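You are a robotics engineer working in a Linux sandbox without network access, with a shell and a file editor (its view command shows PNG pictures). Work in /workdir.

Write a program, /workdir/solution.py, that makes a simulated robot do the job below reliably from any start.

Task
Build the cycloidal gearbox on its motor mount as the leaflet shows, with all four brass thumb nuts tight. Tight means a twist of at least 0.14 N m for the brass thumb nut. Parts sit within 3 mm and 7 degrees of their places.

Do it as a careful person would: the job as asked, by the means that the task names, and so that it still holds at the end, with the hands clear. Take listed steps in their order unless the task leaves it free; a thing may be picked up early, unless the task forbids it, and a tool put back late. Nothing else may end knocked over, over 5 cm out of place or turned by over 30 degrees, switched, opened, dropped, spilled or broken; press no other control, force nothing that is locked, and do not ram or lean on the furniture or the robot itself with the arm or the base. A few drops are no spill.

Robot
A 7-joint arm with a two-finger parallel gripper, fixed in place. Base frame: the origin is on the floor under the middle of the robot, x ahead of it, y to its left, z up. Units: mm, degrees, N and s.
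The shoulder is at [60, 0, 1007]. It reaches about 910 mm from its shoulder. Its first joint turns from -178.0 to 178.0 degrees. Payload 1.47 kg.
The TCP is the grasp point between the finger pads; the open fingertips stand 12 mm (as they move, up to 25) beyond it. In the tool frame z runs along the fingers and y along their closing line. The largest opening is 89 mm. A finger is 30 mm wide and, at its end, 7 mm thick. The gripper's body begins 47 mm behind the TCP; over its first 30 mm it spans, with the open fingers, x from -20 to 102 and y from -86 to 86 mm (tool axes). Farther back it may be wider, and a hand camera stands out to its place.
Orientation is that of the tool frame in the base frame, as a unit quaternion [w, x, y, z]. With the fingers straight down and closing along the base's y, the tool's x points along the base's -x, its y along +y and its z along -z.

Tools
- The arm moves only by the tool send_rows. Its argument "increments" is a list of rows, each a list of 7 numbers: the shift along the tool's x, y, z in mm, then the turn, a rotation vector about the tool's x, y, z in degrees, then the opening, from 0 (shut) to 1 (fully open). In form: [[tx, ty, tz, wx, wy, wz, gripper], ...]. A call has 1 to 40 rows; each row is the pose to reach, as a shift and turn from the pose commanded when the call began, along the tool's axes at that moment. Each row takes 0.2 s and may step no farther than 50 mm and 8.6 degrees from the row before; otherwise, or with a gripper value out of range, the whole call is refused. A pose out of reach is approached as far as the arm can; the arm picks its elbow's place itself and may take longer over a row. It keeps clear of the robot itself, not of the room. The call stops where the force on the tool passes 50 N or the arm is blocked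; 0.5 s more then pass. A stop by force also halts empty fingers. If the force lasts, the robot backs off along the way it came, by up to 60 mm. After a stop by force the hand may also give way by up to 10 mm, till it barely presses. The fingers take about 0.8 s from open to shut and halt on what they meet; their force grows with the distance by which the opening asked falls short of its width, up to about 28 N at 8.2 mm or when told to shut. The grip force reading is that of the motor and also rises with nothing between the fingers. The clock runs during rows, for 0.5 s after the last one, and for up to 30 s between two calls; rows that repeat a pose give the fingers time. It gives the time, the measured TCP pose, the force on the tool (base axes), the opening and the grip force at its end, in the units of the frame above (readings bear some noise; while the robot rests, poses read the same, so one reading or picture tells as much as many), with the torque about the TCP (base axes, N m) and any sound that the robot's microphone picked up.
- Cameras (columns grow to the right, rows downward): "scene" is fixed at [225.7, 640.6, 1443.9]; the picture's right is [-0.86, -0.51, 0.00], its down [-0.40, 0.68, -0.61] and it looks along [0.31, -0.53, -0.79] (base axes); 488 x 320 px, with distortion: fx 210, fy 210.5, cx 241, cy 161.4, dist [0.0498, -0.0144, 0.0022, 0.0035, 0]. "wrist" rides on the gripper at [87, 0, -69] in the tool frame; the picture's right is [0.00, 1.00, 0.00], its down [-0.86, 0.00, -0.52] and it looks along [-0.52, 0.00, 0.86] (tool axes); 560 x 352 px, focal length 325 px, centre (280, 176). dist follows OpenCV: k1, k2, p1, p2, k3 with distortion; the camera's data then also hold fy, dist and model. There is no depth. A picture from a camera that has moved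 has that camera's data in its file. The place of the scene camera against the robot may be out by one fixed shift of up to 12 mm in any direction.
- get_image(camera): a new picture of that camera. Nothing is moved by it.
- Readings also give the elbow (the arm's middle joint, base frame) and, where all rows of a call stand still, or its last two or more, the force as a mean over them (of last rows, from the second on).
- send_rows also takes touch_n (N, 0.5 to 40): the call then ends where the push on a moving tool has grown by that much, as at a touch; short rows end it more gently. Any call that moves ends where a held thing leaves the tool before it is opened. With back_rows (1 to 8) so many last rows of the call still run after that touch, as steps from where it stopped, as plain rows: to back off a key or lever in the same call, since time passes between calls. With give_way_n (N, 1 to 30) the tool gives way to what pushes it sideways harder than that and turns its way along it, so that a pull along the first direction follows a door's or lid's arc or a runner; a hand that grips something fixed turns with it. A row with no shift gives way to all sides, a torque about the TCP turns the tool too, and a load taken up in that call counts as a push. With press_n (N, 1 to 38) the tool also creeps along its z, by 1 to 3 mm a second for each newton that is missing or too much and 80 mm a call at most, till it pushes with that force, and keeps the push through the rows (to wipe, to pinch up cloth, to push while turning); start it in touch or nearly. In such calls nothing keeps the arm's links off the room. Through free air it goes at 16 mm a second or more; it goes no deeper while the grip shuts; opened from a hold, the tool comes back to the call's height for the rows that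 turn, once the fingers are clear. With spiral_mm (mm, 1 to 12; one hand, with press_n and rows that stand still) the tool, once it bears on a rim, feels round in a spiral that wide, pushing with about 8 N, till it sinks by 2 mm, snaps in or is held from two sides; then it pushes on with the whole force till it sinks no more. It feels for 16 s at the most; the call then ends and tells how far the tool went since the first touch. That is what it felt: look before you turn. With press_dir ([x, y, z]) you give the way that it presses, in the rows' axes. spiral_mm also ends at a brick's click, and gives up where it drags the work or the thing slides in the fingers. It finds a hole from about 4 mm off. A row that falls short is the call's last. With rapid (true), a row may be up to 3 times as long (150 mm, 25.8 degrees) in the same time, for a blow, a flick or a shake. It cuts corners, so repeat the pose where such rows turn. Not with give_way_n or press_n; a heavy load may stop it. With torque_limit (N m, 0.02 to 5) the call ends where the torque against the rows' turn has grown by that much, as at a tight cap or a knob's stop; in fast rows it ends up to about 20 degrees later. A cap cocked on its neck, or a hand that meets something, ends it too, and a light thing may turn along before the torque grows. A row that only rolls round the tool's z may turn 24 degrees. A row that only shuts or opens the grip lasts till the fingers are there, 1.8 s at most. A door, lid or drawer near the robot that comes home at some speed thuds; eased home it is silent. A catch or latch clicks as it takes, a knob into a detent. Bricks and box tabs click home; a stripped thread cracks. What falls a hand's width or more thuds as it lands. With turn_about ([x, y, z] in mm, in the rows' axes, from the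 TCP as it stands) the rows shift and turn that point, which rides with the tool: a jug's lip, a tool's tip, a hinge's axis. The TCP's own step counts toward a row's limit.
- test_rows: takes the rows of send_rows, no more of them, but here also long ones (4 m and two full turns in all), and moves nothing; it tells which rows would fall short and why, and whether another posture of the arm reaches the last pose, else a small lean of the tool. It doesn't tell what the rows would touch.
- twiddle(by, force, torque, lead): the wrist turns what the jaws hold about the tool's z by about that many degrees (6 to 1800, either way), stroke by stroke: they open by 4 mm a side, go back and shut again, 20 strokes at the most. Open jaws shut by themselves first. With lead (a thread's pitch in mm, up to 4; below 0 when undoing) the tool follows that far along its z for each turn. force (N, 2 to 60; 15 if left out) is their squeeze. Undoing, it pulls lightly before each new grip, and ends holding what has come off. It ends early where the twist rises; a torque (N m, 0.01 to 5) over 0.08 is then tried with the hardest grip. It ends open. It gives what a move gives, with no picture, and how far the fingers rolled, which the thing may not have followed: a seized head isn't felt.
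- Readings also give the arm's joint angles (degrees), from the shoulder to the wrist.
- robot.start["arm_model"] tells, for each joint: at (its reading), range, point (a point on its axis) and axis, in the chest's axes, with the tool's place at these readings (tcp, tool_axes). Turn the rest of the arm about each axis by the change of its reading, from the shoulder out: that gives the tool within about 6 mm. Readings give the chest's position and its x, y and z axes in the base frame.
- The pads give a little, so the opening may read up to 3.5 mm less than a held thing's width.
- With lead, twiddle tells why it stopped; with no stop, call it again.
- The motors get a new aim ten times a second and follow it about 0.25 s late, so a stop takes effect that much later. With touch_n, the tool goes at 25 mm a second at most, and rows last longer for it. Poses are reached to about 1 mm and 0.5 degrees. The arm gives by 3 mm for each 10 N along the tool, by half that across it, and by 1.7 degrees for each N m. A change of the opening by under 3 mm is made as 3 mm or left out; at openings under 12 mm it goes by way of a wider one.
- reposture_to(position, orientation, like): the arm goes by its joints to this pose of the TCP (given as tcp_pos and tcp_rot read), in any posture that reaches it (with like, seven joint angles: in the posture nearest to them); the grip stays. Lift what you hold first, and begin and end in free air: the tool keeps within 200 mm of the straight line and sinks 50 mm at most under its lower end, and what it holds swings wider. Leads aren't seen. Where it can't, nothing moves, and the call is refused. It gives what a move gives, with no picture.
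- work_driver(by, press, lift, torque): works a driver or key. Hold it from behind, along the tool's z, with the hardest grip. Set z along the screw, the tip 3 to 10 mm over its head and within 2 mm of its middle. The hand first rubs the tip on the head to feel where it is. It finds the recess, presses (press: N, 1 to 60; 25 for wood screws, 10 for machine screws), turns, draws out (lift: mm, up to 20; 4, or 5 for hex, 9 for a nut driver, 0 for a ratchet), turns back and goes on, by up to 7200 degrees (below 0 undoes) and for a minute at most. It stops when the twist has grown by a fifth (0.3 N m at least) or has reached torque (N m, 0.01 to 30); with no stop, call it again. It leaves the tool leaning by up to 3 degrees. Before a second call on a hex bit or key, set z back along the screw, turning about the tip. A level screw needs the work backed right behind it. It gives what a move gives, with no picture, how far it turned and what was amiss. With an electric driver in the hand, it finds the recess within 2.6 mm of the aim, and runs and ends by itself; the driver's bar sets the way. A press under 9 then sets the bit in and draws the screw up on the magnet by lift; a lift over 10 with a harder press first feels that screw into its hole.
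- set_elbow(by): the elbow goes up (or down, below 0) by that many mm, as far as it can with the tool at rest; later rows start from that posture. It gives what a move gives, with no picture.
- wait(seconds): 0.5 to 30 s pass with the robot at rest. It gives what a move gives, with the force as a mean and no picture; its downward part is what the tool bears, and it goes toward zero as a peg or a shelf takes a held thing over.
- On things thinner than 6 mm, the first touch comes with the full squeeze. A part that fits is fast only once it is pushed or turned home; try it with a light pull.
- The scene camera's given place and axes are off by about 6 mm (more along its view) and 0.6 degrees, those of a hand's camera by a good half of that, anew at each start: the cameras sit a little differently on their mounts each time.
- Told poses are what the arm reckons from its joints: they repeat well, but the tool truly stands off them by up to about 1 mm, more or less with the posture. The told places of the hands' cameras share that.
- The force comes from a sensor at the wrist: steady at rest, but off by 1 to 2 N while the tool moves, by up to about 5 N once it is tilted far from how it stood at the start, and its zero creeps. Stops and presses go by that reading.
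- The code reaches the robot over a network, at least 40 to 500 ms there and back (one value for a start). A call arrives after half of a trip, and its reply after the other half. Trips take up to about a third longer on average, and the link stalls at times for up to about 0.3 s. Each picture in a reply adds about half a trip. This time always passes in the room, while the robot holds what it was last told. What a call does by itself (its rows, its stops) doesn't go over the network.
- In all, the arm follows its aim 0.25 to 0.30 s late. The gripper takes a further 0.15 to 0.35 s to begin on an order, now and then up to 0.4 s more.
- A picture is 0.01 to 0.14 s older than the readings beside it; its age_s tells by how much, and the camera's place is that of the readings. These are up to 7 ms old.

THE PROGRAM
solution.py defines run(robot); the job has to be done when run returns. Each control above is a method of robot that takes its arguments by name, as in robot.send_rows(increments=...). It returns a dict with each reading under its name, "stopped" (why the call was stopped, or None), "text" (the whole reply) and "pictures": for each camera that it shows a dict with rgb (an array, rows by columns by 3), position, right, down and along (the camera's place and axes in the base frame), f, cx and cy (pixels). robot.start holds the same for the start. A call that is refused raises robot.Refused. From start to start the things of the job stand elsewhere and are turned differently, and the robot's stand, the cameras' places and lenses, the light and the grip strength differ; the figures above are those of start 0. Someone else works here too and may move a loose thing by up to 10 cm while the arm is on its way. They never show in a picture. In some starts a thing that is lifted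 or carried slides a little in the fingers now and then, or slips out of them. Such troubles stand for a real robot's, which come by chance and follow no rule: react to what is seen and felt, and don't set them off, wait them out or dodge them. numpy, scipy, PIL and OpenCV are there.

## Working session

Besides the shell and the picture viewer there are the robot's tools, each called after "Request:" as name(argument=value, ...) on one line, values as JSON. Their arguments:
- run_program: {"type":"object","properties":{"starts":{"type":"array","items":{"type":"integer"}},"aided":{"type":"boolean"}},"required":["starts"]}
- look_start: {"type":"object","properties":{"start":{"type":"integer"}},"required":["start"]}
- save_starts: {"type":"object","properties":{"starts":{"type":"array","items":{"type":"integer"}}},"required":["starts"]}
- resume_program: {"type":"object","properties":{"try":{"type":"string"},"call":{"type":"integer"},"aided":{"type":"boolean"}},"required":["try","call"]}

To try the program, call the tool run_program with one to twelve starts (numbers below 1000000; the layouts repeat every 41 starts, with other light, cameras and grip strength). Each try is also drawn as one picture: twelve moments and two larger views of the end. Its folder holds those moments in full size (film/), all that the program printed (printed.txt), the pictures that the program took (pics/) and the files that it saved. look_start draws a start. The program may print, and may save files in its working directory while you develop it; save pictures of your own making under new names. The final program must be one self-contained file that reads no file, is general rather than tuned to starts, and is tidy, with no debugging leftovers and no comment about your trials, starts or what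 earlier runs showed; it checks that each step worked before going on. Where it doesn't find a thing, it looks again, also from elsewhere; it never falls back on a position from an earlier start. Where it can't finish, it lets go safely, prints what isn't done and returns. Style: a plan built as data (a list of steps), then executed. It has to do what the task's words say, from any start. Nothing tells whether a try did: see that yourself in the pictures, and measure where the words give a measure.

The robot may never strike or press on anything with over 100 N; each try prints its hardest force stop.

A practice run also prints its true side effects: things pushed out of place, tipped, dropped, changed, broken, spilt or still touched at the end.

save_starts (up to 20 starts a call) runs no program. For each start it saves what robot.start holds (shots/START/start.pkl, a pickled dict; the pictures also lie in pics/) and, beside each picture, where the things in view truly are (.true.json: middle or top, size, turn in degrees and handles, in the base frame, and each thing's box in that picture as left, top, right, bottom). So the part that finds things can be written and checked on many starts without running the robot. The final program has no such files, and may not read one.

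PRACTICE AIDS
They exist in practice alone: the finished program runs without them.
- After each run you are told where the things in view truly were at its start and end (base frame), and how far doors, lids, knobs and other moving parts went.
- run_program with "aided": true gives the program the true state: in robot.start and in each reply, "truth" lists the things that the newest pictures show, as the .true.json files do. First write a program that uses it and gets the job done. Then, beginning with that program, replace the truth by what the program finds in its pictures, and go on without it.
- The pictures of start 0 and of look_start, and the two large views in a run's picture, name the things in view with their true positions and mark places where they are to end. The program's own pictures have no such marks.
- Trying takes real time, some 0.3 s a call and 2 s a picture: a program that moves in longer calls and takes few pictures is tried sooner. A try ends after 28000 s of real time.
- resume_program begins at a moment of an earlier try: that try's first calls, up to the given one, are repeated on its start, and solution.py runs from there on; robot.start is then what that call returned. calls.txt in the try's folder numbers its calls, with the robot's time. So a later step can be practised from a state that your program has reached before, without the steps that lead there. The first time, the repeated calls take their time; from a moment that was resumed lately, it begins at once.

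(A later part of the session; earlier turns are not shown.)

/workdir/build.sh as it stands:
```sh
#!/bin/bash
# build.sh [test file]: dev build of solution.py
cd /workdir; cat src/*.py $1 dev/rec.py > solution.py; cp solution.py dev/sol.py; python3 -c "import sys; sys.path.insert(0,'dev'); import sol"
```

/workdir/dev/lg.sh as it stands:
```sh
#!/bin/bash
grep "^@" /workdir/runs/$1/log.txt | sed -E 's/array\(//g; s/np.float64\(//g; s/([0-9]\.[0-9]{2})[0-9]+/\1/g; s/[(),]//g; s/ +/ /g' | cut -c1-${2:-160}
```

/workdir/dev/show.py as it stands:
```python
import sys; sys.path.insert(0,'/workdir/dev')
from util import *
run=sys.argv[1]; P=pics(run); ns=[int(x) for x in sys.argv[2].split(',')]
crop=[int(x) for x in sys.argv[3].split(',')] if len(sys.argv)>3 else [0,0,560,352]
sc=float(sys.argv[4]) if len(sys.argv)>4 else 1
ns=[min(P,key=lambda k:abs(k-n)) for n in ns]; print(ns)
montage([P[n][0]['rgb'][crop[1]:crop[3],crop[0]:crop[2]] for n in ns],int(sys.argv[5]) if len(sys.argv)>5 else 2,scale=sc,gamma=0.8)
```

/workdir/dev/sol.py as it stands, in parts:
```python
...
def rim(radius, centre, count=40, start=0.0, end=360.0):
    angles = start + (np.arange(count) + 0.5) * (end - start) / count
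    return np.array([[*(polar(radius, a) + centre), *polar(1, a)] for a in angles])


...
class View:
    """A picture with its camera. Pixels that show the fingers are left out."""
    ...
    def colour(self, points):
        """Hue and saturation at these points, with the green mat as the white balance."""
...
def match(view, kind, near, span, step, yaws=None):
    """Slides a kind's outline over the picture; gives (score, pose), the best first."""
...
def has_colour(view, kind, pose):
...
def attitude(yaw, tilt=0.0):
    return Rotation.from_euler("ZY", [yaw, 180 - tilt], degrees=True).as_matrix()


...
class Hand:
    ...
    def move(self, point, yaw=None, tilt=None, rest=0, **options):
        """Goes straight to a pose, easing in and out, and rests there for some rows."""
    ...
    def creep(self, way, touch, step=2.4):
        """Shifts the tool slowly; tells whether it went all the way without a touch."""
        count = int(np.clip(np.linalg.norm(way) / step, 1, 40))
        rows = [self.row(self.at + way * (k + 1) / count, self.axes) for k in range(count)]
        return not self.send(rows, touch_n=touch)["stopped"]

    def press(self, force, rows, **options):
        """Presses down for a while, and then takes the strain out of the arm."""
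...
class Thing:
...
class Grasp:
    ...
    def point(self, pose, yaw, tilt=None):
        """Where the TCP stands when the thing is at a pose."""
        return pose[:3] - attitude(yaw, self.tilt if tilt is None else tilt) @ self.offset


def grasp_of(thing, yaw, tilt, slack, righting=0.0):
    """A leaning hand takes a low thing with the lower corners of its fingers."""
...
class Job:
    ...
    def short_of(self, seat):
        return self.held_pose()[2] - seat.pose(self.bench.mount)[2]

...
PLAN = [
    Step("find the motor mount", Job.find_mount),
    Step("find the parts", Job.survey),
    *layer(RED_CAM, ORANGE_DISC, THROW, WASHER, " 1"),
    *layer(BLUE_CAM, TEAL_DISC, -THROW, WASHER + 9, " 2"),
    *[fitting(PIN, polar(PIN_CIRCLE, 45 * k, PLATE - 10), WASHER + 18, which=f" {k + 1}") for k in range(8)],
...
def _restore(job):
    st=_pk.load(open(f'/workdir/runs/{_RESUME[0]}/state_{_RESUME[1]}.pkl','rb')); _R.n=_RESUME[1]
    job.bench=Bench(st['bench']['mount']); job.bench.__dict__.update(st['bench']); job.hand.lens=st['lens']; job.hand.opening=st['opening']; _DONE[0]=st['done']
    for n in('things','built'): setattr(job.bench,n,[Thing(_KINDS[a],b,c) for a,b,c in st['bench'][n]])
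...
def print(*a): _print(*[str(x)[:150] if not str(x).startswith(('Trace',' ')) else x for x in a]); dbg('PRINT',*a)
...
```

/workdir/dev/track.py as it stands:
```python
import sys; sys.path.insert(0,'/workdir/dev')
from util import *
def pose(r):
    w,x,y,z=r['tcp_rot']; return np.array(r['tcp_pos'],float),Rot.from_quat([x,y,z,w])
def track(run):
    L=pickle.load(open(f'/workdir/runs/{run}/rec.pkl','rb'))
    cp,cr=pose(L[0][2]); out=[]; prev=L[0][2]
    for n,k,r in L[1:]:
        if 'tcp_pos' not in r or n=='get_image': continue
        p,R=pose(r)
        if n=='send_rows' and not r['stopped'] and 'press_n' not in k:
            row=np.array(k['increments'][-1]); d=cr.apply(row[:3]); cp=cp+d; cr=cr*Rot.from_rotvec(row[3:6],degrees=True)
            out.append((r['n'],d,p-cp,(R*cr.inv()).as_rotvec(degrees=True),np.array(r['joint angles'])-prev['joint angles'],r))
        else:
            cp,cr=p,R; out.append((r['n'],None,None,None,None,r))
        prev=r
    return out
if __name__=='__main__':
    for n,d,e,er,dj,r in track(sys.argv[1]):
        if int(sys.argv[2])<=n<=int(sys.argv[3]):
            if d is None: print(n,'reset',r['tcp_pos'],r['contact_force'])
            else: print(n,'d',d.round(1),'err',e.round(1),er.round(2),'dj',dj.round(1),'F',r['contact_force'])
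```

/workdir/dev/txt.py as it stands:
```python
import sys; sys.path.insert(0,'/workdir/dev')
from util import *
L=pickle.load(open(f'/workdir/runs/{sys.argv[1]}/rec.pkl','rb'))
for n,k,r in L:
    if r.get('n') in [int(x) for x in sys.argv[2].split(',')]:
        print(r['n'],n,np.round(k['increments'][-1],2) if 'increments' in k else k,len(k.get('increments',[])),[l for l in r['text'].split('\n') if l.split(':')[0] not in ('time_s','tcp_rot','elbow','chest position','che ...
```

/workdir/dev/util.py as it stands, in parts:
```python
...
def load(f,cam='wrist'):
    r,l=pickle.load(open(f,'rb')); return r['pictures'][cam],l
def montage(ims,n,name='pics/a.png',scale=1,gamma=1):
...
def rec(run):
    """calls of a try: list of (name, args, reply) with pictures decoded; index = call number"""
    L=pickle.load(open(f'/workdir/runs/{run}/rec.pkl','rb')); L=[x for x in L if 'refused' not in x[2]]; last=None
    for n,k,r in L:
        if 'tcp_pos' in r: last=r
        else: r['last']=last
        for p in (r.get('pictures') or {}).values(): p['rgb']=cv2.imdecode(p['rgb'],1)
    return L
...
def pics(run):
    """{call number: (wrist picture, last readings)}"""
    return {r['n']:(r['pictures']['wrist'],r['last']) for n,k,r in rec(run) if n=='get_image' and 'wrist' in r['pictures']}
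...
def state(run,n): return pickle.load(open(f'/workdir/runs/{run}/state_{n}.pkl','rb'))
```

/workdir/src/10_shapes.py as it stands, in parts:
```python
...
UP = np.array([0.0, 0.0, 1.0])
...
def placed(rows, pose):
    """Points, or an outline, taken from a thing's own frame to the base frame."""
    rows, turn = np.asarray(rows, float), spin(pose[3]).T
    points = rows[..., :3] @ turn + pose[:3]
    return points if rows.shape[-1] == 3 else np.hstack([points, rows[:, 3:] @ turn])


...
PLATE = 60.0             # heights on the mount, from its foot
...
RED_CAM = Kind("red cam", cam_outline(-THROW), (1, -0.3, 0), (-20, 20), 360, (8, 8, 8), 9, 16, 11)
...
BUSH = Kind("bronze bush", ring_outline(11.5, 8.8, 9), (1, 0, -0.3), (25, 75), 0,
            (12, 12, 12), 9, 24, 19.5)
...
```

```bash
cd /workdir && dev/lg.sh 021_start3 130 | sed -n '/step 2 /,$p' | head -62; echo; dev/lg.sh 021_start11 110| sed -n '/step 3 /,/step 4/p'; echo;  dev/lg.sh 021_start14 110| sed -n '/step 3 /,/step 4/p'
```

```text
@37 --- step 2 fit red cam
@39 A 0.85 [ 392.94 -198.96 740.28 90.38] 1.0
@39 take [ 392.94 -198.96 740.28 90.38] roll -78.76 tilt 0 0 True room 34.66 30
@45 PRINT fit red cam: the fingers hold nothing
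@47 search ['red ca*' 392 -199 0.8]
@49 A 0.82 [ 391.03 -204.9 740.28 89.82] 0.96
@49 take [ 391.03 -204.9 740.28 89.82] roll -57.01 tilt 0 -60 False room 39.67 30
@59 set down [ 437.15 -321.15 750.75 139.99] roll 0.0 -60
@71 search ['red ca*' 428 -313 0.87]
@73 A 0.83 [ 429.31 -312.82 740.28 128. ] 0.93
@73 take [ 429.31 -312.82 740.28 128. ] roll -11.47 tilt 0 -60 False room 34.82 30
@83 set down [ 437.84 -321.6 742.03 140.18] roll 0.0 -60
@89 A 0.84 [ 431.51 -315.9 740.28 323.9 ] 1.0
@89 take [ 431.51 -315.9 740.28 323.9 ] roll 34.27 tilt 0 0 True room 35.82 30
@99 offer [ 0.01 -0.07 22.4 ]
@104 pressed [ 0.03 -1.35 18.4 ]
@105 spiral [ 0.35 -1.29 15.52]
@106 spiral [ 0.26 -1.01 10.95]
@106 PRINT fit red cam: the red cam stays 11 mm over its seat
@112 set down [ 438.04 -322.13 737.38 289.28] roll 0.0 0
@121 felt nothing
@124 A 0.81 [ 437.35 -320.82 740.28 290.62] 1.0
@124 take [ 437.35 -320.82 740.28 290.62] roll 20.99 tilt 0 0 True room 35.82 30
@134 offer [-0.07 0.35 22.4 ]
@138 pressed [ 0.13 -0.45 18.1 ]
@139 spiral [-0.41 -0.34 -1.69]
@144 felt -0.07
@145 --- step 3 fit bronze bush 1
@148 A 0.83 [ 632.14 -226.42 740.28 0. ] 1.0
@148 take [ 632.14 -226.42 740.28 0. ] roll 21.59 tilt 0 0 True room 14.76 38
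@158 offer [ 0.33 -0.08 0.4 ]
@163 felt -0.18
@164 --- step 4 fit orange disc
@169 A 0.9 [ 379.66 -411.5 740.28 17.43] 1.0
@169 take [ 379.66 -411.5 740.28 17.43] roll 5.31 tilt 0 0 True room 62.1 70.6
@176 PRINT fit orange disc: the arm did not get to [ 537. -152. 950. 180. 0.]: stopped in row 9: the held thing left the tool; the
@177 PRINT fit orange disc: the fingers hold nothing
@181 search ['orange' 513 -66 0.85]
@183 A 0.87 [513.9 -65.2 740.28 49.2 ] 1.0
@183 take [513.9 -65.2 740.28 49.2 ] roll 95.94 tilt 0 0 True room 2.8 70.6
@192 in hand 0.41 [ 1.73 -0.97 3.11 2.03]
@194 offer [ 0.1 -0.05 2.2 ]
@197 pressed [-0.45 0.5 -0.3 ]
@198 nudge [-0.3 -0.5 0. ] [0.6 0.5 2.7]
@204 felt 0.16
@205 --- step 5 fit blue cam
@210 A 0.86 [ 515.88 -289.91 740.28 109.03] 1.0
@210 take [ 515.88 -289.91 740.28 109.03] roll -68.52 tilt 0 0 True room 16.01 30
@221 offer [-0.32 -0.58 13.9 ]
@224 pressed [-0.92 -0.08 10.6 ]
@225 spiral [-0.76 -0.27 -1.5 ]
@230 felt -0.07
@231 --- step 6 fit bronze bush 2
@234 A 0.85 [ 640.77 -421.84 740.28 -0. ] 1.0
@234 take [ 640.77 -421.84 740.28 -0. ] roll -4.02 tilt -5 0 False room 36.8 38
@240 PRINT fit bronze bush 2: the fingers hold nothing
@242 search ['bronze*' 640 -411 0.7]
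@254 search ['bronze*' 639 -411 0.69]
@258 search ['bronze*' 639 -410 0.68]
@270 search ['bronze*' 639 -410 0.69]
@272 PRINT fit bronze bush 2: no loose bronze bush is found
@274 search ['bronze*' 640 -411 0.69]

@59 --- step 3 fit bronze bush 1
@62 A 0.91 [402.97 243.76 740.58 0. ] 1.0
@62 take [402.97 243.76 740.58 0. ] roll -125.4 tilt 0 0 True room 4.85 38
@72 offer [0.27 1.04 8.7 ]
@77 pressed [1.25 0.71 4.4 ]
@81 felt 6.42
@82 PRINT fit bronze bush 1: the bronze bush is not felt in its place
@99 search ['bronze' 639 111 0.84]
@101 A 0.87 [640.53 111.83 740.58 -0. ] 1.0
@101 take [640.53 111.83 740.58 -0. ] roll -0.9 tilt 0 0 True room 44.35 38
@111 offer [0.08 1.24 9.2 ]
@116 pressed [-0.65 0.03 9.2 ]
@120 spiral [-1.58 -0.5 5.1 ]
@126 spiral [2.7 1.45 4.2 ]
@130 felt 8.82
@131 PRINT fit bronze bush 1: the bronze bush is not felt in its place
@134 A 0.8 [419.01 345.19 811.21 0. ] 0.82
@134 take [419.01 345.19 811.21 0. ] roll -3.88 tilt 0 0 True room 11.41 38
@144 offer [-0.25 -0.06 8.92]
@148 pressed [0.2 0.26 8.62]
@151 spiral [1.4 2.02 5.42]
@157 spiral [1.86 0.68 4.82]
@157 PRINT fit bronze bush 1: the bronze bush stays 5 mm over its seat
@163 set down [591.84 184.88 738. -20.76] roll 0.0 0
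@171 felt -0.28
@172 --- step 4 fit orange disc

@61 --- step 3 fit bronze bush 1
@64 A 0.9 [405.61 199.89 740.48 0. ] 1.0
@64 take [405.61 199.89 740.48 0. ] roll -110.04 tilt 0 0 True room 12.68 38
@74 offer [0.96 0.07 7.9 ]
@80 pressed [1.36 0.37 6. ]
@81 spiral [1.45 0.27 5.01]
@82 spiral [ 0.8 -0.37 4.55]
@82 PRINT fit bronze bush 1: the bronze bush stays 5 mm over its seat
@88 set down [554.13 29.73 743.58 83.41] roll 0.0 0
@97 felt nothing
@100 A 0.88 [551.95 30.05 740.48 -0. ] 1.0
@100 take [551.95 30.05 740.48 -0. ] roll -3.5 tilt 0 0 True room 42.33 38
@103 PRINT fit bronze bush 1: the fingers hold nothing
@107 search ['bronze' 494 34 0.85 'bronze' 705 116 0.85]
@109 A 0.88 [494.23 33.96 740.48 0. ] 1.0
@109 take [494.23 33.96 740.48 0. ] roll -4.47 tilt 0 0 True room 17.49 38
@119 offer [0.56 0.5 8.9 ]
@122 pressed [ 0.39 -0.23 5.5 ]
@123 spiral [-0.63 -1.59 -0.2 ]
@128 felt -0.28
@129 --- step 4 fit orange disc
```

```bash
cd /workdir && cat > dev/held.py <<'E'
import sys,re; sys.path.insert(0,'/workdir/dev')
from util import *
run,word,a,b=sys.argv[1],sys.argv[2],int(sys.argv[3]),int(sys.argv[4])
L=pickle.load(open(f'/workdir/runs/{run}/rec.pkl','rb')); last=None
for n,k,r in L:
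    if a<=r.get('n',-1)<=b and 'tcp_pos' in r:
        w,x,y,z=r['tcp_rot']; R=Rot.from_quat([x,y,z,w]).as_matrix(); p=np.array(r['tcp_pos'])
        T=[t for t in r.get('truth') or [] if word in t['name']]
        s=''
        if T:
            t=min(T,key=lambda t:np.linalg.norm(p-t['centre'])); s=f"rel{((t['centre']-p)@R).round(1)} tilt{t['tilt']} {[int(c) for c in t['centre']]}"
        print(r['n'],p,'F',np.round(r['contact_force']).astype(int),'w',r['width'],'g',r['finger_force'],s,[v for kk,v in k.items() if kk in('press_n','spiral_mm')] or '',(r['stopped'] or '')[11:30])
E
python3 dev/held.py 021_start3 "red cam" 41 45;  python3 dev/held.py 021_start3 "red cam" 53 61; python3 dev/held.py 021_start3 "red cam" 92 106;  python3 dev/held.py 021_start3 "orange" 172 177; python3 dev/held.py 021_start3 bush 237 241; echo; python3 dev/held.py 021_start11 bush 64 79; echo; python3 dev/held.py 021_start14 bush 66 82
```

```text
41 [ 392.8 -198.7  767.2] F [0 0 0] w 30.4 g 0.1 rel[ 0.3 -0.4 23.2] tilt0 [393, -199, 744]  
42 [ 393.  -198.6  767.4] F [0 0 0] w 16.0 g 27.9 rel[ 0.3 -0.1 22.4] tilt0 [393, -199, 745]  
43 [ 393.  -198.8  787.9] F [ 0  0 -1] w 16.0 g 27.9 rel[ 0.1 -0.1 22.9] tilt0 [393, -199, 765]  
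44 [ 392.6 -198.8  827.5] F [0 0 0] w 16.0 g 27.7 rel[ 0.  -0.4 22.5] tilt1 [393, -199, 805]  
45 [ 392.6 -199.3  950.3] F [0 0 0] w 0.0 g 19.8 rel[  2.4   0.6 206.3] tilt0 [391, -201, 744]  row 5: the held thi
53 [ 391.5 -216.   786.3] F [0 0 0] w 16.0 g 28.0 rel[-15.   -0.4  21.3] tilt0 [392, -201, 765]  
54 [ 390.6 -217.   827.1] F [ 0  0 -1] w 16.0 g 27.9 rel[-15.   -0.2  21.1] tilt1 [391, -202, 806]  
55 [ 390.2 -216.5  950.4] F [ 0 -1  0] w 16.0 g 27.5 rel[-15.4   0.3  21.5] tilt0 [390, -201, 929]  
56 [ 424.6 -310.9  949.1] F [0 0 0] w 16.0 g 27.7 rel[-15.2   0.   21.7] tilt25 [421, -308, 923]  
57 [ 425.3 -310.6  827.8] F [0 1 0] w 16.0 g 28.3 rel[-14.9   0.   21.8] tilt60 [434, -318, 804]  
58 [ 424.4 -310.6  774.6] F [0 1 0] w 16.0 g 28.2 rel[-15.   -0.7  21.1] tilt60 [433, -317, 751]  
59 [ 424.1 -310.1  773.3] F [0 0 1] w 16.0 g 28.3 rel[-15.4  -0.5  21.9] tilt60 [433, -317, 749]  row 3: the force on
60 [ 424.1 -310.1  773.2] F [0 0 0] w 25.6 g 0.0 rel[-18.3  -0.8  18.7] tilt90 [430, -314, 748]  
61 [ 424.2 -310.5  833.2] F [0 0 0] w 25.6 g 0.2 rel[-70.4  -1.1  48.5] tilt90 [430, -314, 748]  
92 [ 431.8 -316.1  768.2] F [1 0 0] w 16.0 g 27.9 rel[ 0.2 -0.1 23.2] tilt180 [432, -316, 745]  
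93 [ 431.6 -315.9  788.4] F [0 0 0] w 16.0 g 27.9 rel[-0.5  0.2 23.4] tilt180 [431, -316, 765]  
94 [ 431.2 -314.9  827.4] F [0 0 0] w 16.0 g 27.4 rel[-0.3  0.1 23.4] tilt179 [431, -315, 804]  
95 [ 431.5 -315.6  950.6] F [0 0 0] w 16.0 g 28.2 rel[-0.6  0.4 23.6] tilt179 [431, -316, 927]  
96 [ 538.1 -151.2  949.1] F [0 0 0] w 16.0 g 28.1 rel[-0.1 -0.1 23.1] tilt180 [538, -151, 926]  
97 [ 537.4 -152.   886.8] F [1 0 0] w 16.0 g 27.6 rel[-0.1  0.3 22.8] tilt180 [537, -152, 864]  
98 [ 538.  -151.9  861.3] F [0 0 0] w 16.0 g 28.0 rel[ 0.1  0.1 23.3] tilt180 [538, -152, 838]  
99 [ 537.7 -151.8  852.4] F [1 0 0] w 16.0 g 27.7 rel[-0.5 -0.7 22.4] tilt177 [538, -151, 830]  row 6: the force on
100 [ 537.8 -153.   848.3] F [-4  0  9] w 16.0 g 28.5 rel[-0.8 -0.7 22.3] tilt162 [538, -152, 826] [10.0] 
101 [ 537.6 -152.9  848.2] F [ 0 -2  4] w 16.0 g 27.9 rel[-0.7 -0.8 22.2] tilt162 [538, -152, 826]  
102 [ 537.6 -153.   848.2] F [ 2 -1  1] w 16.0 g 27.8 rel[-0.7 -0.8 22.2] tilt162 [538, -152, 826]  
103 [ 537.7 -153.   848.3] F [ 1 -2  2] w 16.0 g 28.2 rel[-0.8 -0.8 22.3] tilt162 [538, -152, 826]  
104 [ 537.7 -153.   848.4] F [ 1 -1  0] w 16.0 g 27.8 rel[-0.8 -0.8 22.4] tilt162 [538, -152, 826]  
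105 [ 536.9 -153.2  845.5] F [1 0 0] w 16.0 g 28.4 rel[-1.3  0.1 20.5] tilt165 [537, -152, 825] [10.0, 3] row 3: it sank and 
106 [ 536.1 -152.7  840.9] F [1 0 0] w 16.0 g 28.1 rel[-0.8 -0.1 18.9] tilt174 [537, -152, 822] [10.0, 4.5] row 3: it sank and 
172 [ 379.2 -410.8  764.3] F [0 0 0] w 56.8 g 27.7 rel[-0.7  1.  19.3] tilt0 [378, -411, 745]  
173 [ 379.6 -411.7  784.5] F [ 1  0 -1] w 56.8 g 27.5 rel[-0.9  1.4 19.5] tilt0 [378, -412, 765]  
174 [ 379.6 -411.1  824.2] F [ 0  0 -1] w 56.8 g 27.5 rel[-1.2  1.1 19.2] tilt0 [378, -411, 805]  
175 [ 379.4 -411.   950.2] F [ 0  0 -1] w 56.8 g 27.0 rel[-1.   1.  20.2] tilt0 [378, -411, 930]  
176 [ 537.1 -151.1  949.6] F [ 0  0 -1] w 3.2 g 2.2 rel[-23.6 -85.6 200.4] tilt171 [513, -66, 749]  row 9: the held thi
177 [ 392.5 -364.6  949.8] F [ 0  0 -1] w 0.0 g 21.6 rel[-140.3 -289.   202.1] tilt172 [513, -66, 749]  
237 [ 638.8 -420.3  767.7] F [0 0 0] w 24.0 g 28.3 rel[ 0.7 -0.1 22.9] tilt0 [641, -422, 745]  
238 [ 639.  -420.4  787.1] F [ 0  0 -1] w 24.0 g 27.9 rel[ 0.5 -0.  23.2] tilt0 [641, -422, 764]  
239 [ 638.9 -420.1  828.3] F [0 0 0] w 24.0 g 27.8 rel[ 0.7  0.1 23.5] tilt0 [641, -422, 805]  
240 [ 635.6 -416.9  950.2] F [0 0 0] w 0.0 g 21.9 rel[-18.6  -7.5 197.3] tilt90 [640, -411, 752]  row 5: the held thi
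241 [ 569.6 -369.  1048.2] F [0 0 0] w 88.8 g 0.0 rel[-121.5   -7.7  282.2] tilt90 [640, -411, 752]  

64 [402.7 243.7 768.5] F [0 0 0] w 38.5 g 0.0 rel[ 1.8 -0.3 24.5] tilt0 [403, 242, 744]  
65 [402.8 243.4 768.4] F [0 0 0] w 23.9 g 27.8 rel[ 0.4 -0.2 23.4] tilt0 [403, 243, 745]  
66 [402.9 243.7 788.4] F [ 0  0 -1] w 23.9 g 27.7 rel[ 0.8 -0.1 24.4] tilt0 [403, 243, 764]  
67 [402.5 243.4 828.2] F [0 0 0] w 23.9 g 27.9 rel[ 0.4 -0.5 24.2] tilt0 [403, 243, 804]  
68 [402.5 243.7 950.7] F [0 0 0] w 23.9 g 27.9 rel[ 0.7 -0.5 23.7] tilt0 [403, 243, 927]  
69 [417.3 344.6 949.7] F [0 0 0] w 23.9 g 28.2 rel[ 0.7  0.2 23.7] tilt0 [418, 345, 926]  
70 [416.5 343.4 886.4] F [0 0 0] w 23.9 g 27.6 rel[ 0.8 -0.1 24.4] tilt0 [417, 344, 862]  
71 [416.9 344.9 847.4] F [0 0 0] w 23.9 g 28.1 rel[ 0.8  0.7 24.4] tilt0 [418, 345, 823]  
72 [417.  345.3 838.9] F [0 0 0] w 23.9 g 27.7 rel[-0.2  0.3 23.9] tilt11 [417, 345, 815]  row 6: the force on
73 [418.  345.4 834.4] F [-1 -3  9] w 23.1 g 27.9 rel[-0.4  0.3 22.4] tilt23 [418, 345, 812] [10.0] 
74 [417.9 345.2 834.4] F [0 1 4] w 23.1 g 28.0 rel[-0.2  0.2 22.4] tilt23 [418, 345, 812]  
75 [417.7 344.9 834.4] F [2 2 3] w 23.1 g 28.0 rel[-1.3  0.2 22.4] tilt23 [417, 344, 812]  
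76 [417.7 344.9 834.5] F [2 2 2] w 23.1 g 28.0 rel[-1.2  0.2 22.5] tilt23 [417, 344, 812]  
77 [417.9 345.  834.6] F [1 1 1] w 23.1 g 28.0 rel[-1.4  0.1 22.6] tilt23 [417, 344, 812]  
78 [417.8 344.9 834.6] F [0 0 0] w 30.4 g 0.1 rel[-1.2  0.1 21.6] tilt19 [417, 344, 813]  
79 [418.  345.2 894.9] F [0 0 0] w 30.4 g 0.1 rel[-1.7  0.1 81.9] tilt19 [417, 344, 813]  

66 [405.7 199.9 768.2] F [ 0  1 -1] w 37.6 g 0.0 rel[-0.1 -0.4 24.2] tilt0 [406, 200, 744]  
67 [405.6 199.8 768.4] F [0 1 0] w 24.0 g 28.0 rel[-0.3  0.5 23.4] tilt0 [405, 200, 745]  
68 [406.  200.3 788.7] F [ 0  0 -1] w 24.0 g 28.5 rel[ 0.3  0.  23.7] tilt0 [406, 200, 765]  
69 [405.1 200.1 827.8] F [ 0  0 -1] w 24.0 g 27.6 rel[ 0.1  0.2 23.8] tilt0 [405, 200, 804]  
70 [405.1 199.5 949.9] F [ 0  0 -1] w 24.0 g 27.8 rel[ 0.5  0.3 23.9] tilt0 [405, 199, 926]  
71 [451.6 308.9 949.8] F [0 0 0] w 24.0 g 27.3 rel[ 0.4  0.2 23.8] tilt0 [452, 309, 926]  
72 [450.6 307.3 886. ] F [0 0 0] w 24.0 g 28.0 rel[ 0.8 -0.2 24. ] tilt0 [451, 308, 862]  
73 [451.7 307.7 847.7] F [ 0  0 -1] w 24.0 g 28.0 rel[ 0.5  0.  23.7] tilt0 [452, 308, 824]  
74 [452.4 308.1 838.1] F [0 1 0] w 24.0 g 27.6 rel[ 0.4 -0.9 24.1] tilt8 [452, 309, 814]  row 6: the force on
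75 [452.8 309.  835.6] F [-2 -1 10] w 24.0 g 28.1 rel[ 0.1  0.1 23.6] tilt23 [453, 309, 812] [10.0] 
76 [452.8 308.9 835.7] F [0 1 5] w 24.0 g 28.0 rel[ 0.1  0.1 23.7] tilt22 [453, 309, 812]  
77 [452.5 308.6 835.8] F [2 1 2] w 24.0 g 27.9 rel[ 0.6  0.  22.8] tilt23 [453, 309, 813]  
78 [452.6 308.6 835.8] F [1 2 2] w 24.0 g 28.4 rel[ 0.5 -0.  22.8] tilt23 [453, 309, 813]  
79 [452.7 308.6 835.8] F [0 1 2] w 24.0 g 28.2 rel[ 0.5 -0.1 22.8] tilt23 [453, 309, 813]  
80 [452.8 308.4 836.2] F [ 1  1 -1] w 24.0 g 27.8 rel[ 0.6 -0.3 23.2] tilt23 [453, 309, 813]  
81 [452.3 307.7 835.2] F [0 0 0] w 24.0 g 28.4 rel[ 0.8 -0.4 22.2] tilt24 [453, 309, 813] [10.0, 3] row 3: it sank and 
82 [451.3 306.  834.7] F [0 0 0] w 23.6 g 28.0 rel[ 1.2  0.2 21.8] tilt23 [453, 308, 813] [10.0, 4.5] row 3: it sank and 
```

```bash
cd /workdir && cat > dev/m6.py <<'E'
import sys,glob; sys.path.insert(0,'/workdir/dev')
from track import *
import collections
S=collections.defaultdict(list)
for d in glob.glob('runs/021_*'):
    run=d[5:]; L=pickle.load(open(f'{d}/rec.pkl','rb')); K={r.get('n'):k for n,k,r in L}; T=track(run)
    def cls(i):
        n,d,e,er,dj,r=T[i]; k=K[n]
        if 'increments' not in k or 'press_n' in k: return 'x'
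        row=np.array(k['increments'][-1])
        if abs(row[5])>2 or np.hypot(*row[:2])>3 or abs(r['tcp_rot'][0])+abs(r['tcp_rot'][3])>0.03: return 'x'
        if abs(row[2])<3: return 'x'
        return ('slow' if 'touch_n' in k else 'fast')+('down' if row[2]>0 else 'up')+('S' if abs(row[2])<12 else '')
    for i in range(2,len(T)):
        a,b=cls(i-1),cls(i)
        if b=='x' or 'up' in b: continue
        r0,r1=T[i-1][5],T[i][5]; p0,R0=pose(r0); p1,_=pose(r1); row=np.array(K[T[i][0]]['increments'][-1])
        if r1['finger_force']>10 and p1[2]<860 and b.startswith('slow'): continue
        dlt=(p1-p0-R0.apply(row[:3]))[:2]; u=p1[:2]-[60,0]; u/=np.linalg.norm(u)
        S[a,b].append([dlt@u,dlt@[-u[1],u[0]]])
for k,v in S.items():
    if len(v)>10: print(k,len(v),np.mean(v,0).round(2),np.std(v,0).round(2))
E
python3 dev/m6.py; python3 dev/show.py 021_start3 47,49,71,73,242,244 150,40,410,250 1.6 3
```

```text
('x', 'slowdown') 232 [-0.05 -0.02] [0.38 0.37]
('slowdown', 'slowdownS') 180 [0.25 0.01] [0.32 0.24]
('x', 'fastdown') 254 [-0.01  0.  ] [0.45 0.48]
('fastdown', 'fastdown') 157 [ 0.04 -0.03] [0.35 0.34]
('fastdown', 'slowdown') 85 [-0.04  0.01] [0.39 0.41]
('fastup', 'fastdownS') 21 [-0.    0.16] [0.32 0.42]
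('fastdownS', 'slowdown') 38 [ 0.08 -0.06] [0.34 0.37]
('fastupS', 'slowdown') 54 [-0.08 -0.05] [0.4  0.33]
('fastdown', 'fastdownS') 17 [-0.14  0.02] [0.3  0.34]
[47, 49, 71, 73, 242, 244]
```

View /workdir/pics/a.png

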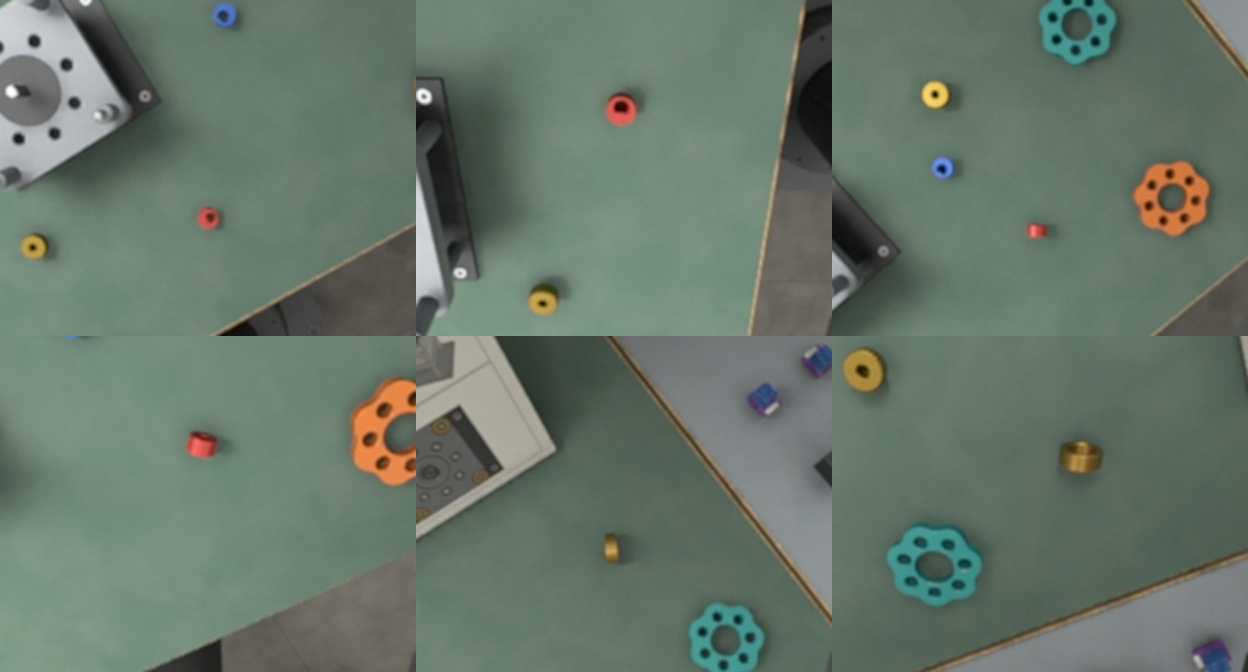

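```bash
cd /workdir && dev/lg.sh 021_start14 | sed -n '/step 2 /,/step 3/p' | cut -c1-90; grep -E "#4[5-9] " runs/021_start14/log.txt | cut -c1-80; cat > dev/t_ins.py <<'E'

RESUME=('021_start14',37)
def run(robot):
    job=Job(robot); _restore(job); h=job.hand; h.opening=0
    kind=BUSH if h.width>20 else RED_CAM; seat=PLAN[3 if kind is BUSH else 2].arguments[0][0]; goal=seat.pose(job.bench.mount)
    job.grasp=g=grasp_of(Thing(kind,goal.copy()),h.yaw,0,14); yaw=h.yaw; home=g.point(goal,yaw); A=attitude(yaw)
    def tilt():
        r=robot.log[-1][2]; T=[t for t in r.get('truth') or [] if kind.name in t['name']]
        return min(T,key=lambda t:np.linalg.norm(h.at-t['centre']))['tilt'] if T else None
    e=seat.entry-seat.at[2]
    for f in (2.5,4):
      for d in ((1.2,0),(-1.2,0),(0,1.6),(2,0.5),(-1.5,-1.5),(0.8,-0.8)):
        p=home+A@[*d,0]
        h.move(p+(e+12)*UP); h.move(p+(e+3)*UP,rest=2)
        h.creep(-7*UP,1.5,step=0.6); s=f"f{f} {d} touch {job.short_of(seat)-e:.1f} t{tilt()} F{h.force[2]}"
        if job.short_of(seat)>e-3.5:
            t0=robot.log[-1][2]['time_s']; m=h.press(f,3,spiral_mm=3); s+=f" | {job.short_of(seat)-e:.1f} t{tilt()} {((h.at-home)@A)[:2].round(1)} {robot.log[-1][2]['time_s']-t0:.0f}s {m[18:48]}"
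        print(s); t=tilt()
        h.move(np.r_[h.at[:2],home[2]+32])
        if t and t>2:
            q=g.point(np.r_[placed([0,32,PLATE],job.bench.mount),0],yaw); h.move(q+34*UP); h.move(q+4*UP); h.press(12,8); h.move(q+34*UP)
E
./build.sh dev/t_ins.py
```

```text
@37 --- step 2 fit red cam
@39 A 0.89 [687.05 259.36 740.48 218.09] 1.0
@39 take [687.05 259.36 740.48 218.09] roll -64.38 tilt 0 0 True room 12.64 30
@49 offer [ 0.17 -0.37 22.6 ]
@54 pressed [ 0.47 -0.27 18. ]
@55 spiral [ 0.22 -0.71 -1.08]
@60 felt -0.27
@61 --- step 3 fit bronze bush 1
   #45 send t116.2 [687.6, 259.1, 949.4] F[0.0, 0.8, -0.2] Mz0.01 w16.0 j3=-2.6 
   #46 send t120.0 [450.6, 308.5, 950.9] F[-0.4, 0.4, -0.1] Mz0.01 w16.0 j3=15.4
   #47 send t122.1 [451.3, 307.3, 885.5] F[-0.2, 0.7, -0.4] Mz0.01 w16.0 j3=15.1
   #48 send t124.0 [450.8, 307.7, 861.8] F[0.0, 0.1, -0.6] Mz0.01 w16.0 j3=15.0 
   #49 send t126.1 [451.3, 307.3, 852.1] F[-0.5, -0.1, -0.1] Mz0.01 w16.0 j3=14.
```

Request:
resume_program(try="021_start14", call=72, aided=true)

```text
start 14: the program ran to its end; ended at 343 s after 68 calls; force stops 0; side effects: gb bush1 is still touched; picture: runs/022_start14/film.png
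truly, at the start (base frame, mm): red cam middle [687.0, 259.0, 744.0], turned -140.0 degrees; bronze bush middle [707.0, 116.0, 744.0], turned 166.0 degrees; orange lobed disc middle [465.0, 105.0, 744.0], turned 16.0 degrees; blue cam middle [160.0, 316.0, 744.0], turned -72.0 degrees; bronze bush middle [406.0, 200.0, 744.0], turned -52.0 degrees; teal lobed disc middle [617.0, 285.0, 744.0], turned -8.0 degrees; steel ring pin middle [412.0, 465.0, 768.0], turned -35.0 degrees; steel ring pin middle [431.0, 491.0, 768.0], turned -35.0 degrees; dark output flange middle [596.0, 174.0, 766.0], turned -146.0 degrees; square gearbox cover middle [301.0, 397.0, 752.0], turned -165.0 degrees; brass thumb nut middle [232.0, 525.0, 747.0], turned 106.0 degrees; brass thumb nut middle [285.0, 184.0, 747.0], turned -20.0 degrees; brass thumb nut middle [154.0, 390.0, 747.0], turned -39.0 degrees; brass thumb nut middle [357.0, 227.0, 747.0], turned -82.0 degrees
truly, at the end (base frame, mm): red cam middle [452.0, 308.0, 806.0], turned -50.0 degrees; orange lobed disc middle [465.0, 105.0, 744.0], turned 16.0 degrees; blue cam middle [160.0, 316.0, 744.0], turned -72.0 degrees; bronze bush middle [451.0, 307.0, 839.0], turned 71.0 degrees; teal lobed disc middle [617.0, 285.0, 744.0], turned -8.0 degrees; steel ring pin middle [412.0, 465.0, 768.0], turned -35.0 degrees; steel ring pin middle [431.0, 491.0, 768.0], turned -35.0 degrees; dark output flange middle [596.0, 174.0, 766.0], turned -146.0 degrees; square gearbox cover middle [301.0, 397.0, 752.0], turned -165.0 degrees; brass thumb nut middle [232.0, 525.0, 747.0], turned 106.0 degrees; brass thumb nut middle [285.0, 184.0, 747.0], turned -20.0 degrees; brass thumb nut middle [154.0, 390.0, 747.0], turned -39.0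 degrees; brass thumb nut middle [357.0, 227.0, 747.0], turned -82.0 degrees; wooden pin block middle [458.0, 452.0, 750.0], turned -35.0 degrees; gearbox leaflet middle [696.0, 479.0, 873.0], turned -52.0 degrees
f2.5 (1.2, 0) touch 0.6 t0 F-0.4 | -8.3 t1 [-0.   0.2] 5s it sank and bears again, or is
f2.5 (-1.2, 0) touch 0.7 t1 F0.1 | -8.4 t0 [-0.7  0.6] 4s it sank and bears again, or is
f2.5 (0, 1.6) touch 0.7 t1 F0.1 | -8.4 t1 [0.3 0.6] 5s it sank and bears again, or is
f2.5 (2, 0.5) touch 0.5 t0 F-0.2 | -8.5 t0 [0.4 0.6] 16s it sank and bears again, or is
f2.5 (-1.5, -1.5) touch 0.5 t0 F-0.3 | -8.5 t0 [-0.2  1.1] 6s it sank and bears again, or is
f2.5 (0.8, -0.8) touch 0.6 t0 F0.1 | -8.0 t4 [0.1 0.3] 7s it sank and bears again, or is
f4 (1.2, 0) touch 0.0 t4 F0.2 | -8.9 t2 [-0.2  0.3] 4s it sank and bears again, or is
f4 (-1.2, 0) touch -0.1 t2 F-0.3 | -9.1 t0 [-0.1  0.2] 5s it sank and bears again, or is
f4 (0, 1.6) touch -0.5 t0 F-0.2 | -9.2 t1 [-0.4  0.2] 6s it sank and bears again, or is
f4 (2, 0.5) touch -0.3 t0 F0.0 | -9.2 t0 [-0.5  0.2] 5s it sank and bears again, or is
f4 (-1.5, -1.5) touch -0.5 t0 F-0.1 | -9.4 t0 [-0.8  0.2] 5s it sank and bears again, or is
f4 (0.8, -0.8) touch -0.3 t0 F-0.2 | -9.4 t0 [-1.1  0.7] 6s it sank and bears again, or is
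real s 150 cpu 0
```

Request:
resume_program(try="021_start14", call=47, aided=true)

```text
start 14: the program ran to its end; ended at 302 s after 60 calls; force stops 0; side effects: gb cam0 is still touched; picture: runs/023_start14/film.png
truly, at the start (base frame, mm): red cam middle [687.0, 259.0, 744.0], turned -140.0 degrees; bronze bush middle [707.0, 116.0, 744.0], turned 166.0 degrees; orange lobed disc middle [465.0, 105.0, 744.0], turned 16.0 degrees; blue cam middle [160.0, 316.0, 744.0], turned -72.0 degrees; bronze bush middle [406.0, 200.0, 744.0], turned -52.0 degrees; teal lobed disc middle [617.0, 285.0, 744.0], turned -8.0 degrees; steel ring pin middle [412.0, 465.0, 768.0], turned -35.0 degrees; steel ring pin middle [431.0, 491.0, 768.0], turned -35.0 degrees; dark output flange middle [596.0, 174.0, 766.0], turned -146.0 degrees; square gearbox cover middle [301.0, 397.0, 752.0], turned -165.0 degrees; brass thumb nut middle [232.0, 525.0, 747.0], turned 106.0 degrees; brass thumb nut middle [285.0, 184.0, 747.0], turned -20.0 degrees; brass thumb nut middle [154.0, 390.0, 747.0], turned -39.0 degrees; brass thumb nut middle [357.0, 227.0, 747.0], turned -82.0 degrees
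truly, at the end (base frame, mm): red cam middle [452.0, 308.0, 839.0], turned -50.0 degrees; orange lobed disc middle [465.0, 105.0, 744.0], turned 16.0 degrees; blue cam middle [160.0, 316.0, 744.0], turned -72.0 degrees; bronze bush middle [406.0, 200.0, 744.0], turned -52.0 degrees; teal lobed disc middle [617.0, 285.0, 744.0], turned -8.0 degrees; steel ring pin middle [412.0, 465.0, 768.0], turned -35.0 degrees; steel ring pin middle [431.0, 491.0, 768.0], turned -35.0 degrees; dark output flange middle [596.0, 174.0, 766.0], turned -146.0 degrees; square gearbox cover middle [301.0, 397.0, 752.0], turned -165.0 degrees; brass thumb nut middle [232.0, 525.0, 747.0], turned 106.0 degrees; brass thumb nut middle [285.0, 184.0, 747.0], turned -20.0 degrees; brass thumb nut middle [154.0, 390.0, 747.0], turned -39.0 degrees; brass thumb nut middle [357.0, 227.0, 747.0], turned -82.0 degrees; wooden pin block middle [458.0, 452.0, 750.0], turned -35.0 degrees; gearbox leaflet middle [696.0, 479.0, 873.0], turned -52.0 degrees
f2.5 (1.2, 0) touch -0.2 t1 F-0.2 | -24.2 t0 [-1.1  0.5] 9s it sank and bears again, or is
f2.5 (-1.2, 0) touch -1.2 t1 F-0.3 | -24.3 t1 [-1.1  0.6] 16s it sank and bears again, or is
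f2.5 (0, 1.6) touch -0.6 t1 F-0.4 | -24.2 t1 [-1.   0.6] 8s it sank and bears again, or is
f2.5 (2, 0.5) touch -0.2 t0 F0.1 | -24.2 t1 [-0.8  0.6] 9s it sank and bears again, or is
f2.5 (-1.5, -1.5) touch -0.3 t0 F0.1 | -24.1 t0 [-1.1  0.5] 8s it sank and bears again, or is
f2.5 (0.8, -0.8) touch -0.2 t0 F-0.1 | -24.2 t0 [-1.   0.5] 8s it sank and bears again, or is
f4 (1.2, 0) touch -0.3 t0 F0.1 | -24.3 t0 [-1.3  0.7] 7s it sank and bears again, or is
f4 (-1.2, 0) touch -1.8 t0 F-0.6 | -23.9 t1 [-1.7  0.6] 7s it sank and bears again, or is
f4 (0, 1.6) touch -0.2 t0 F0.4 | -24.1 t0 [-1.7  0.7] 7s it sank and bears again, or is
f4 (2, 0.5) touch 0.3 t0 F0.0 | -24.1 t1 [-1.8  0.5] 10s it sank and bears again, or is
f4 (-1.5, -1.5) touch -0.1 t1 F0.0 | -24.0 t0 [-2.   0.8] 7s it sank and bears again, or is
f4 (0.8, -0.8) touch 0.1 t1 F0.5 | -24.0 t0 [-2.   0.5] 8s it sank and bears again, or is
real s 136 cpu 0
```

```bash
cd /workdir && dev/lg.sh 021_start18 400 | grep -E "search|step 6|A 0" | head -9; dev/lg.sh 021_start1 400 | grep -E "search|lens"; tail -12 runs/021_start6/log.txt | head -5 | cut -c1-150; python3 dev/txt.py 021_start6 380 | cut -c1-500
```

```text
@37 search ['pin ra' 565 24 0.91 'thumb ' 477 74 0.91 'bronze' 591 -132 0.91 'thumb ' 445 -24 0.9 'cover' 382 83 0.9 'orange' 317 -219 0.9 'bronze' 379 -132 0.89 'thumb ' 322 -69 0.89 'thumb ' 320 -19 0.88 'teal d' 527 -324 0.88 'red ca' 389 -324 0.85 'blue c' 401 -480 0.84 'output' 531 -420 0.77]
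@41 A 0.84 [ 388.19 -324.38 740.28 55.98] 1.0
@64 A 0.9 [ 591.24 -132.21 740.28 -0. ] 1.0
@83 A 0.91 [ 317.02 -219.82 740.28 8.38] 1.0
@107 A 0.85 [ 401.09 -481.46 740.28 207.47] 1.0
@123 --- step 6 fit bronze bush 2
@128 search ['bronze' 380 -131 0.87]
@132 search ['bronze' 379 -132 0.88]
@136 search ['bronze' 379 -131 0.88]
@24 lens [ 0.77 0.91 -7.98 -0.26 -0.14 -0.11 0.31 -0.39] mount [415.88 416.2 740.18 314.82] 0.11
@37 search ['thumb ' 469 494 0.91 'thumb ' 375 575 0.91 'thumb ' 188 573 0.91 'pin ra' 279 577 0.91 'thumb ' 399 618 0.91 'bronze' 534 320 0.9 'bronze' 234 385 0.9 'orange' 447 98 0.89 'blue c' 510 455 0.88 'cover' 160 467 0.86 'teal d' 441 248 0.85 'red ca' 578 241 0.8 'output' 329 310 0.77]
@374 A 0.72 [704.76 264.57 740.68   3.67] 0.78
   #375 send t754.6 [698.1, 244.2, 949.3] F[-0.1, 0.1, 0.9] Mz0.01 w88.8 j3=0.6 j7=4.7  
@375 PRINT fit output flange: the arm did not get to [718. 163. 950.  97.  18.]: out of reach
   #376 send t756.8 [695.4, 260.5, 950.0] F[-0.2, 0.0, 0.9] Mz0.02 w88.8 j3=2.3 j7=-0.8  
@377 A 0.7 [704.52 264.47 740.68  -2.71] 0.83
380 get_image {'camera': 'wrist'} 0 ['taken'] ['taken', 'n']
```

```bash
cd /workdir && python3 dev/txt.py 021_start6 375 | cut -c1-700;  cat > dev/m7.py <<'E'
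import sys; sys.path.insert(0,'/workdir/dev')
from util import *
from sol import *
P=pics('021_start18'); st=state('021_start18',37); ns=[n for n in P if 123<n<140]; ims=[]
for n in ns[:3]:
    v=View(P[n][0],st['lens'],88); g=np.array([380,-132,740.3]); h=match(v,BUSH,g,14,0.6)[:1]; print(n,h,[has_colour(v,BUSH,p) for s,p in h],[v.colour(placed(rim(10.2,9*UP),p)[:,:3]) for s,p in h]); ims.append(v.rgb)
P=pics('021_start1'); ims.append(P[[n for n in P if 24<n<38][2]][0]['rgb']); print(state('021_start1',37)['bench']['leaflet'])
montage(ims,2)
E
python3 dev/m7.py
```

```text
375 send_rows [-39.17  92.83   0.02  18.75 -11.07 117.16   1.  ] 18 ['tcp_pos: [698.1, 244.2, 949.3]', 'contact_force: [-0.1, 0.1, 0.9]', 'moment: [-0.02, -0.01, 0.01]', 'width: 88.8', 'joint angles: [20.6, 61.8, 0.6, 24.3, -0.1, 96.7, 4.7]', 'out of reach, approached as far as the arm can: row 4 (row 4: the arm is stretched; short by 5.0 mm and 6.0 degrees)', "joints allow a turn about the tool's z of: [170.0, -180.0]"] ['out of reach, approached as far as the arm can', "joints allow a turn about the tool's z of", 'n']
126 [(np.float64(0.884388267993927), array([ 379.4, -132.6,  740.3,    0. ]))] [False] [(94.23965454101562, 0.06916745752096176)]
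128 [(np.float64(0.847715437412262), array([ 380. , -132. ,  740.3,    0. ]))] [True] [(41.57015609741211, 0.5072826147079468)]
130 [(np.float64(0.8904855251312256), array([ 379.4, -132.6,  740.3,    0. ]))] [False] [(89.52537536621094, 0.08442386239767075)]
[623.882 448.197 740.    324.   ]
```

View /workdir/pics/a.png

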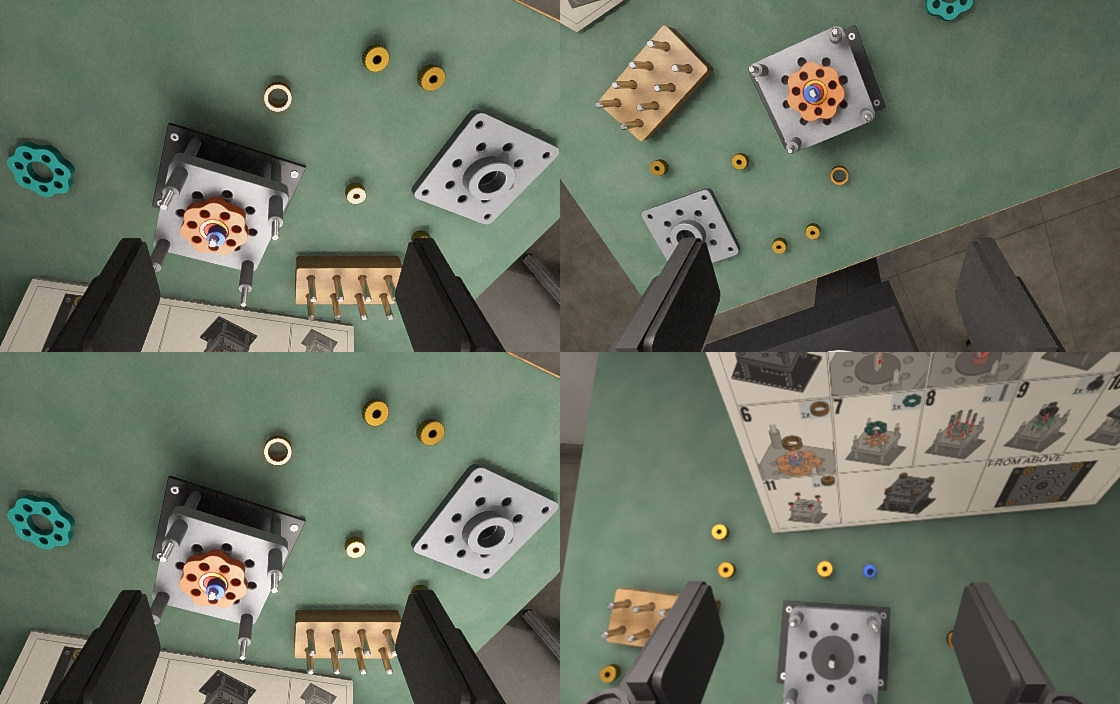

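```bash
cd /workdir && cat dev/plan_all.py; ls shots | wc -l; python3 - <<'E'
import json,glob
for s in range(40):
    T={}
    for f in glob.glob(f'/workdir/shots/{s}/pics/*.true.json'):
        d=json.load(open(f))
        for x in (d if isinstance(d,list) else d.get('things',d.get('truth'))): T[(x['name'],*x['centre'])]=x
    print(s,sum(any(w in k[0] for w in('cam','bush','disc','flange','cover','nut','block','leaflet','mount')) for k in T),end='; ')
print({k[0] for k in T})
E
```

```text
# offline: plan grasps for all parts in the cached surveys
import sys; sys.path.insert(0,'/workdir/dev')
from util import *; import sol as S, time, os
D=pickle.load(open('/workdir/dev/survey.pkl','rb'))
for st in [int(x) for x in sys.argv[1:]]:
    P,lens,m,tr=D[st]; b=S.Bench(m); f=f'/tmp/bench{st}.pkl'
    if not os.path.exists(f):
        for p in P[9:]: b.take_in(S.View(p,lens,88.8),[k for k in S.LOOSE if k is not S.PIN])
        b.find_leaflet(); pickle.dump((b.mat,b.leaflet,[(t.kind.name,t.pose) for t in b.things]),open(f,'wb'))
    b.mat,b.leaflet,L=pickle.load(open(f,'rb')); b.things=[S.Thing(S._KINDS[a],p) for a,p in L]; out=[]; n=0; t0=time.time()
    for step in S.PLAN[2:]:
        seat=step.arguments[0]
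        if seat.kind is S.PIN: r=b.all(S.RACK)[0]; th=S.Thing(S.PIN,np.r_[S.placed(S.RACK_HOLES[n],r.pose),r.pose[3]]); n+=1
        else: th=b.all(seat.kind)[0]
        try:
            g=S.plan_grasp(b,th,seat); room=b.room(g.point(th.pose,g.yaw),g.yaw,g.tilt,g.opening,th)
            if g.tilt or room<8 or not g.direct: out.append(f"{th.kind.name[-5:]} r{S.apart(th.pose,S.SHOULDER):.0f} t{g.tilt} roll{g.yaw-S.easy_yaw(th.pose):.0f} room{room:.0f}{'' if g.direct else ' R'}")
        except S.Trouble as e: out.append(str(e))
        b.remove(th); b.built.append(S.Thing(seat.kind,seat.pose(m)))
    print(st,round(time.time()-t0),'; '.join(out))
40
0 8; 1 12; 2 8; 3 8; 4 8; 5 8; 6 8; 7 11; 8 8; 9 8; 10 8; 11 8; 12 8; 13 8; 14 12; 15 8; 16 9; 17 8; 18 8; 19 8; 20 10; 21 8; 22 8; 23 9; 24 8; 25 8; 26 13; 27 8; 28 8; 29 8; 30 8; 31 8; 32 9; 33 8; 34 12; 35 8; 36 8; 37 8; 38 10; 39 12; {'teal lobed disc', 'square gearbox cover', 'brass thumb nut', 'bronze bush', 'steel ring pin', 'red cam', 'dark output flange', 'orange lobed disc', 'blue cam'}
```

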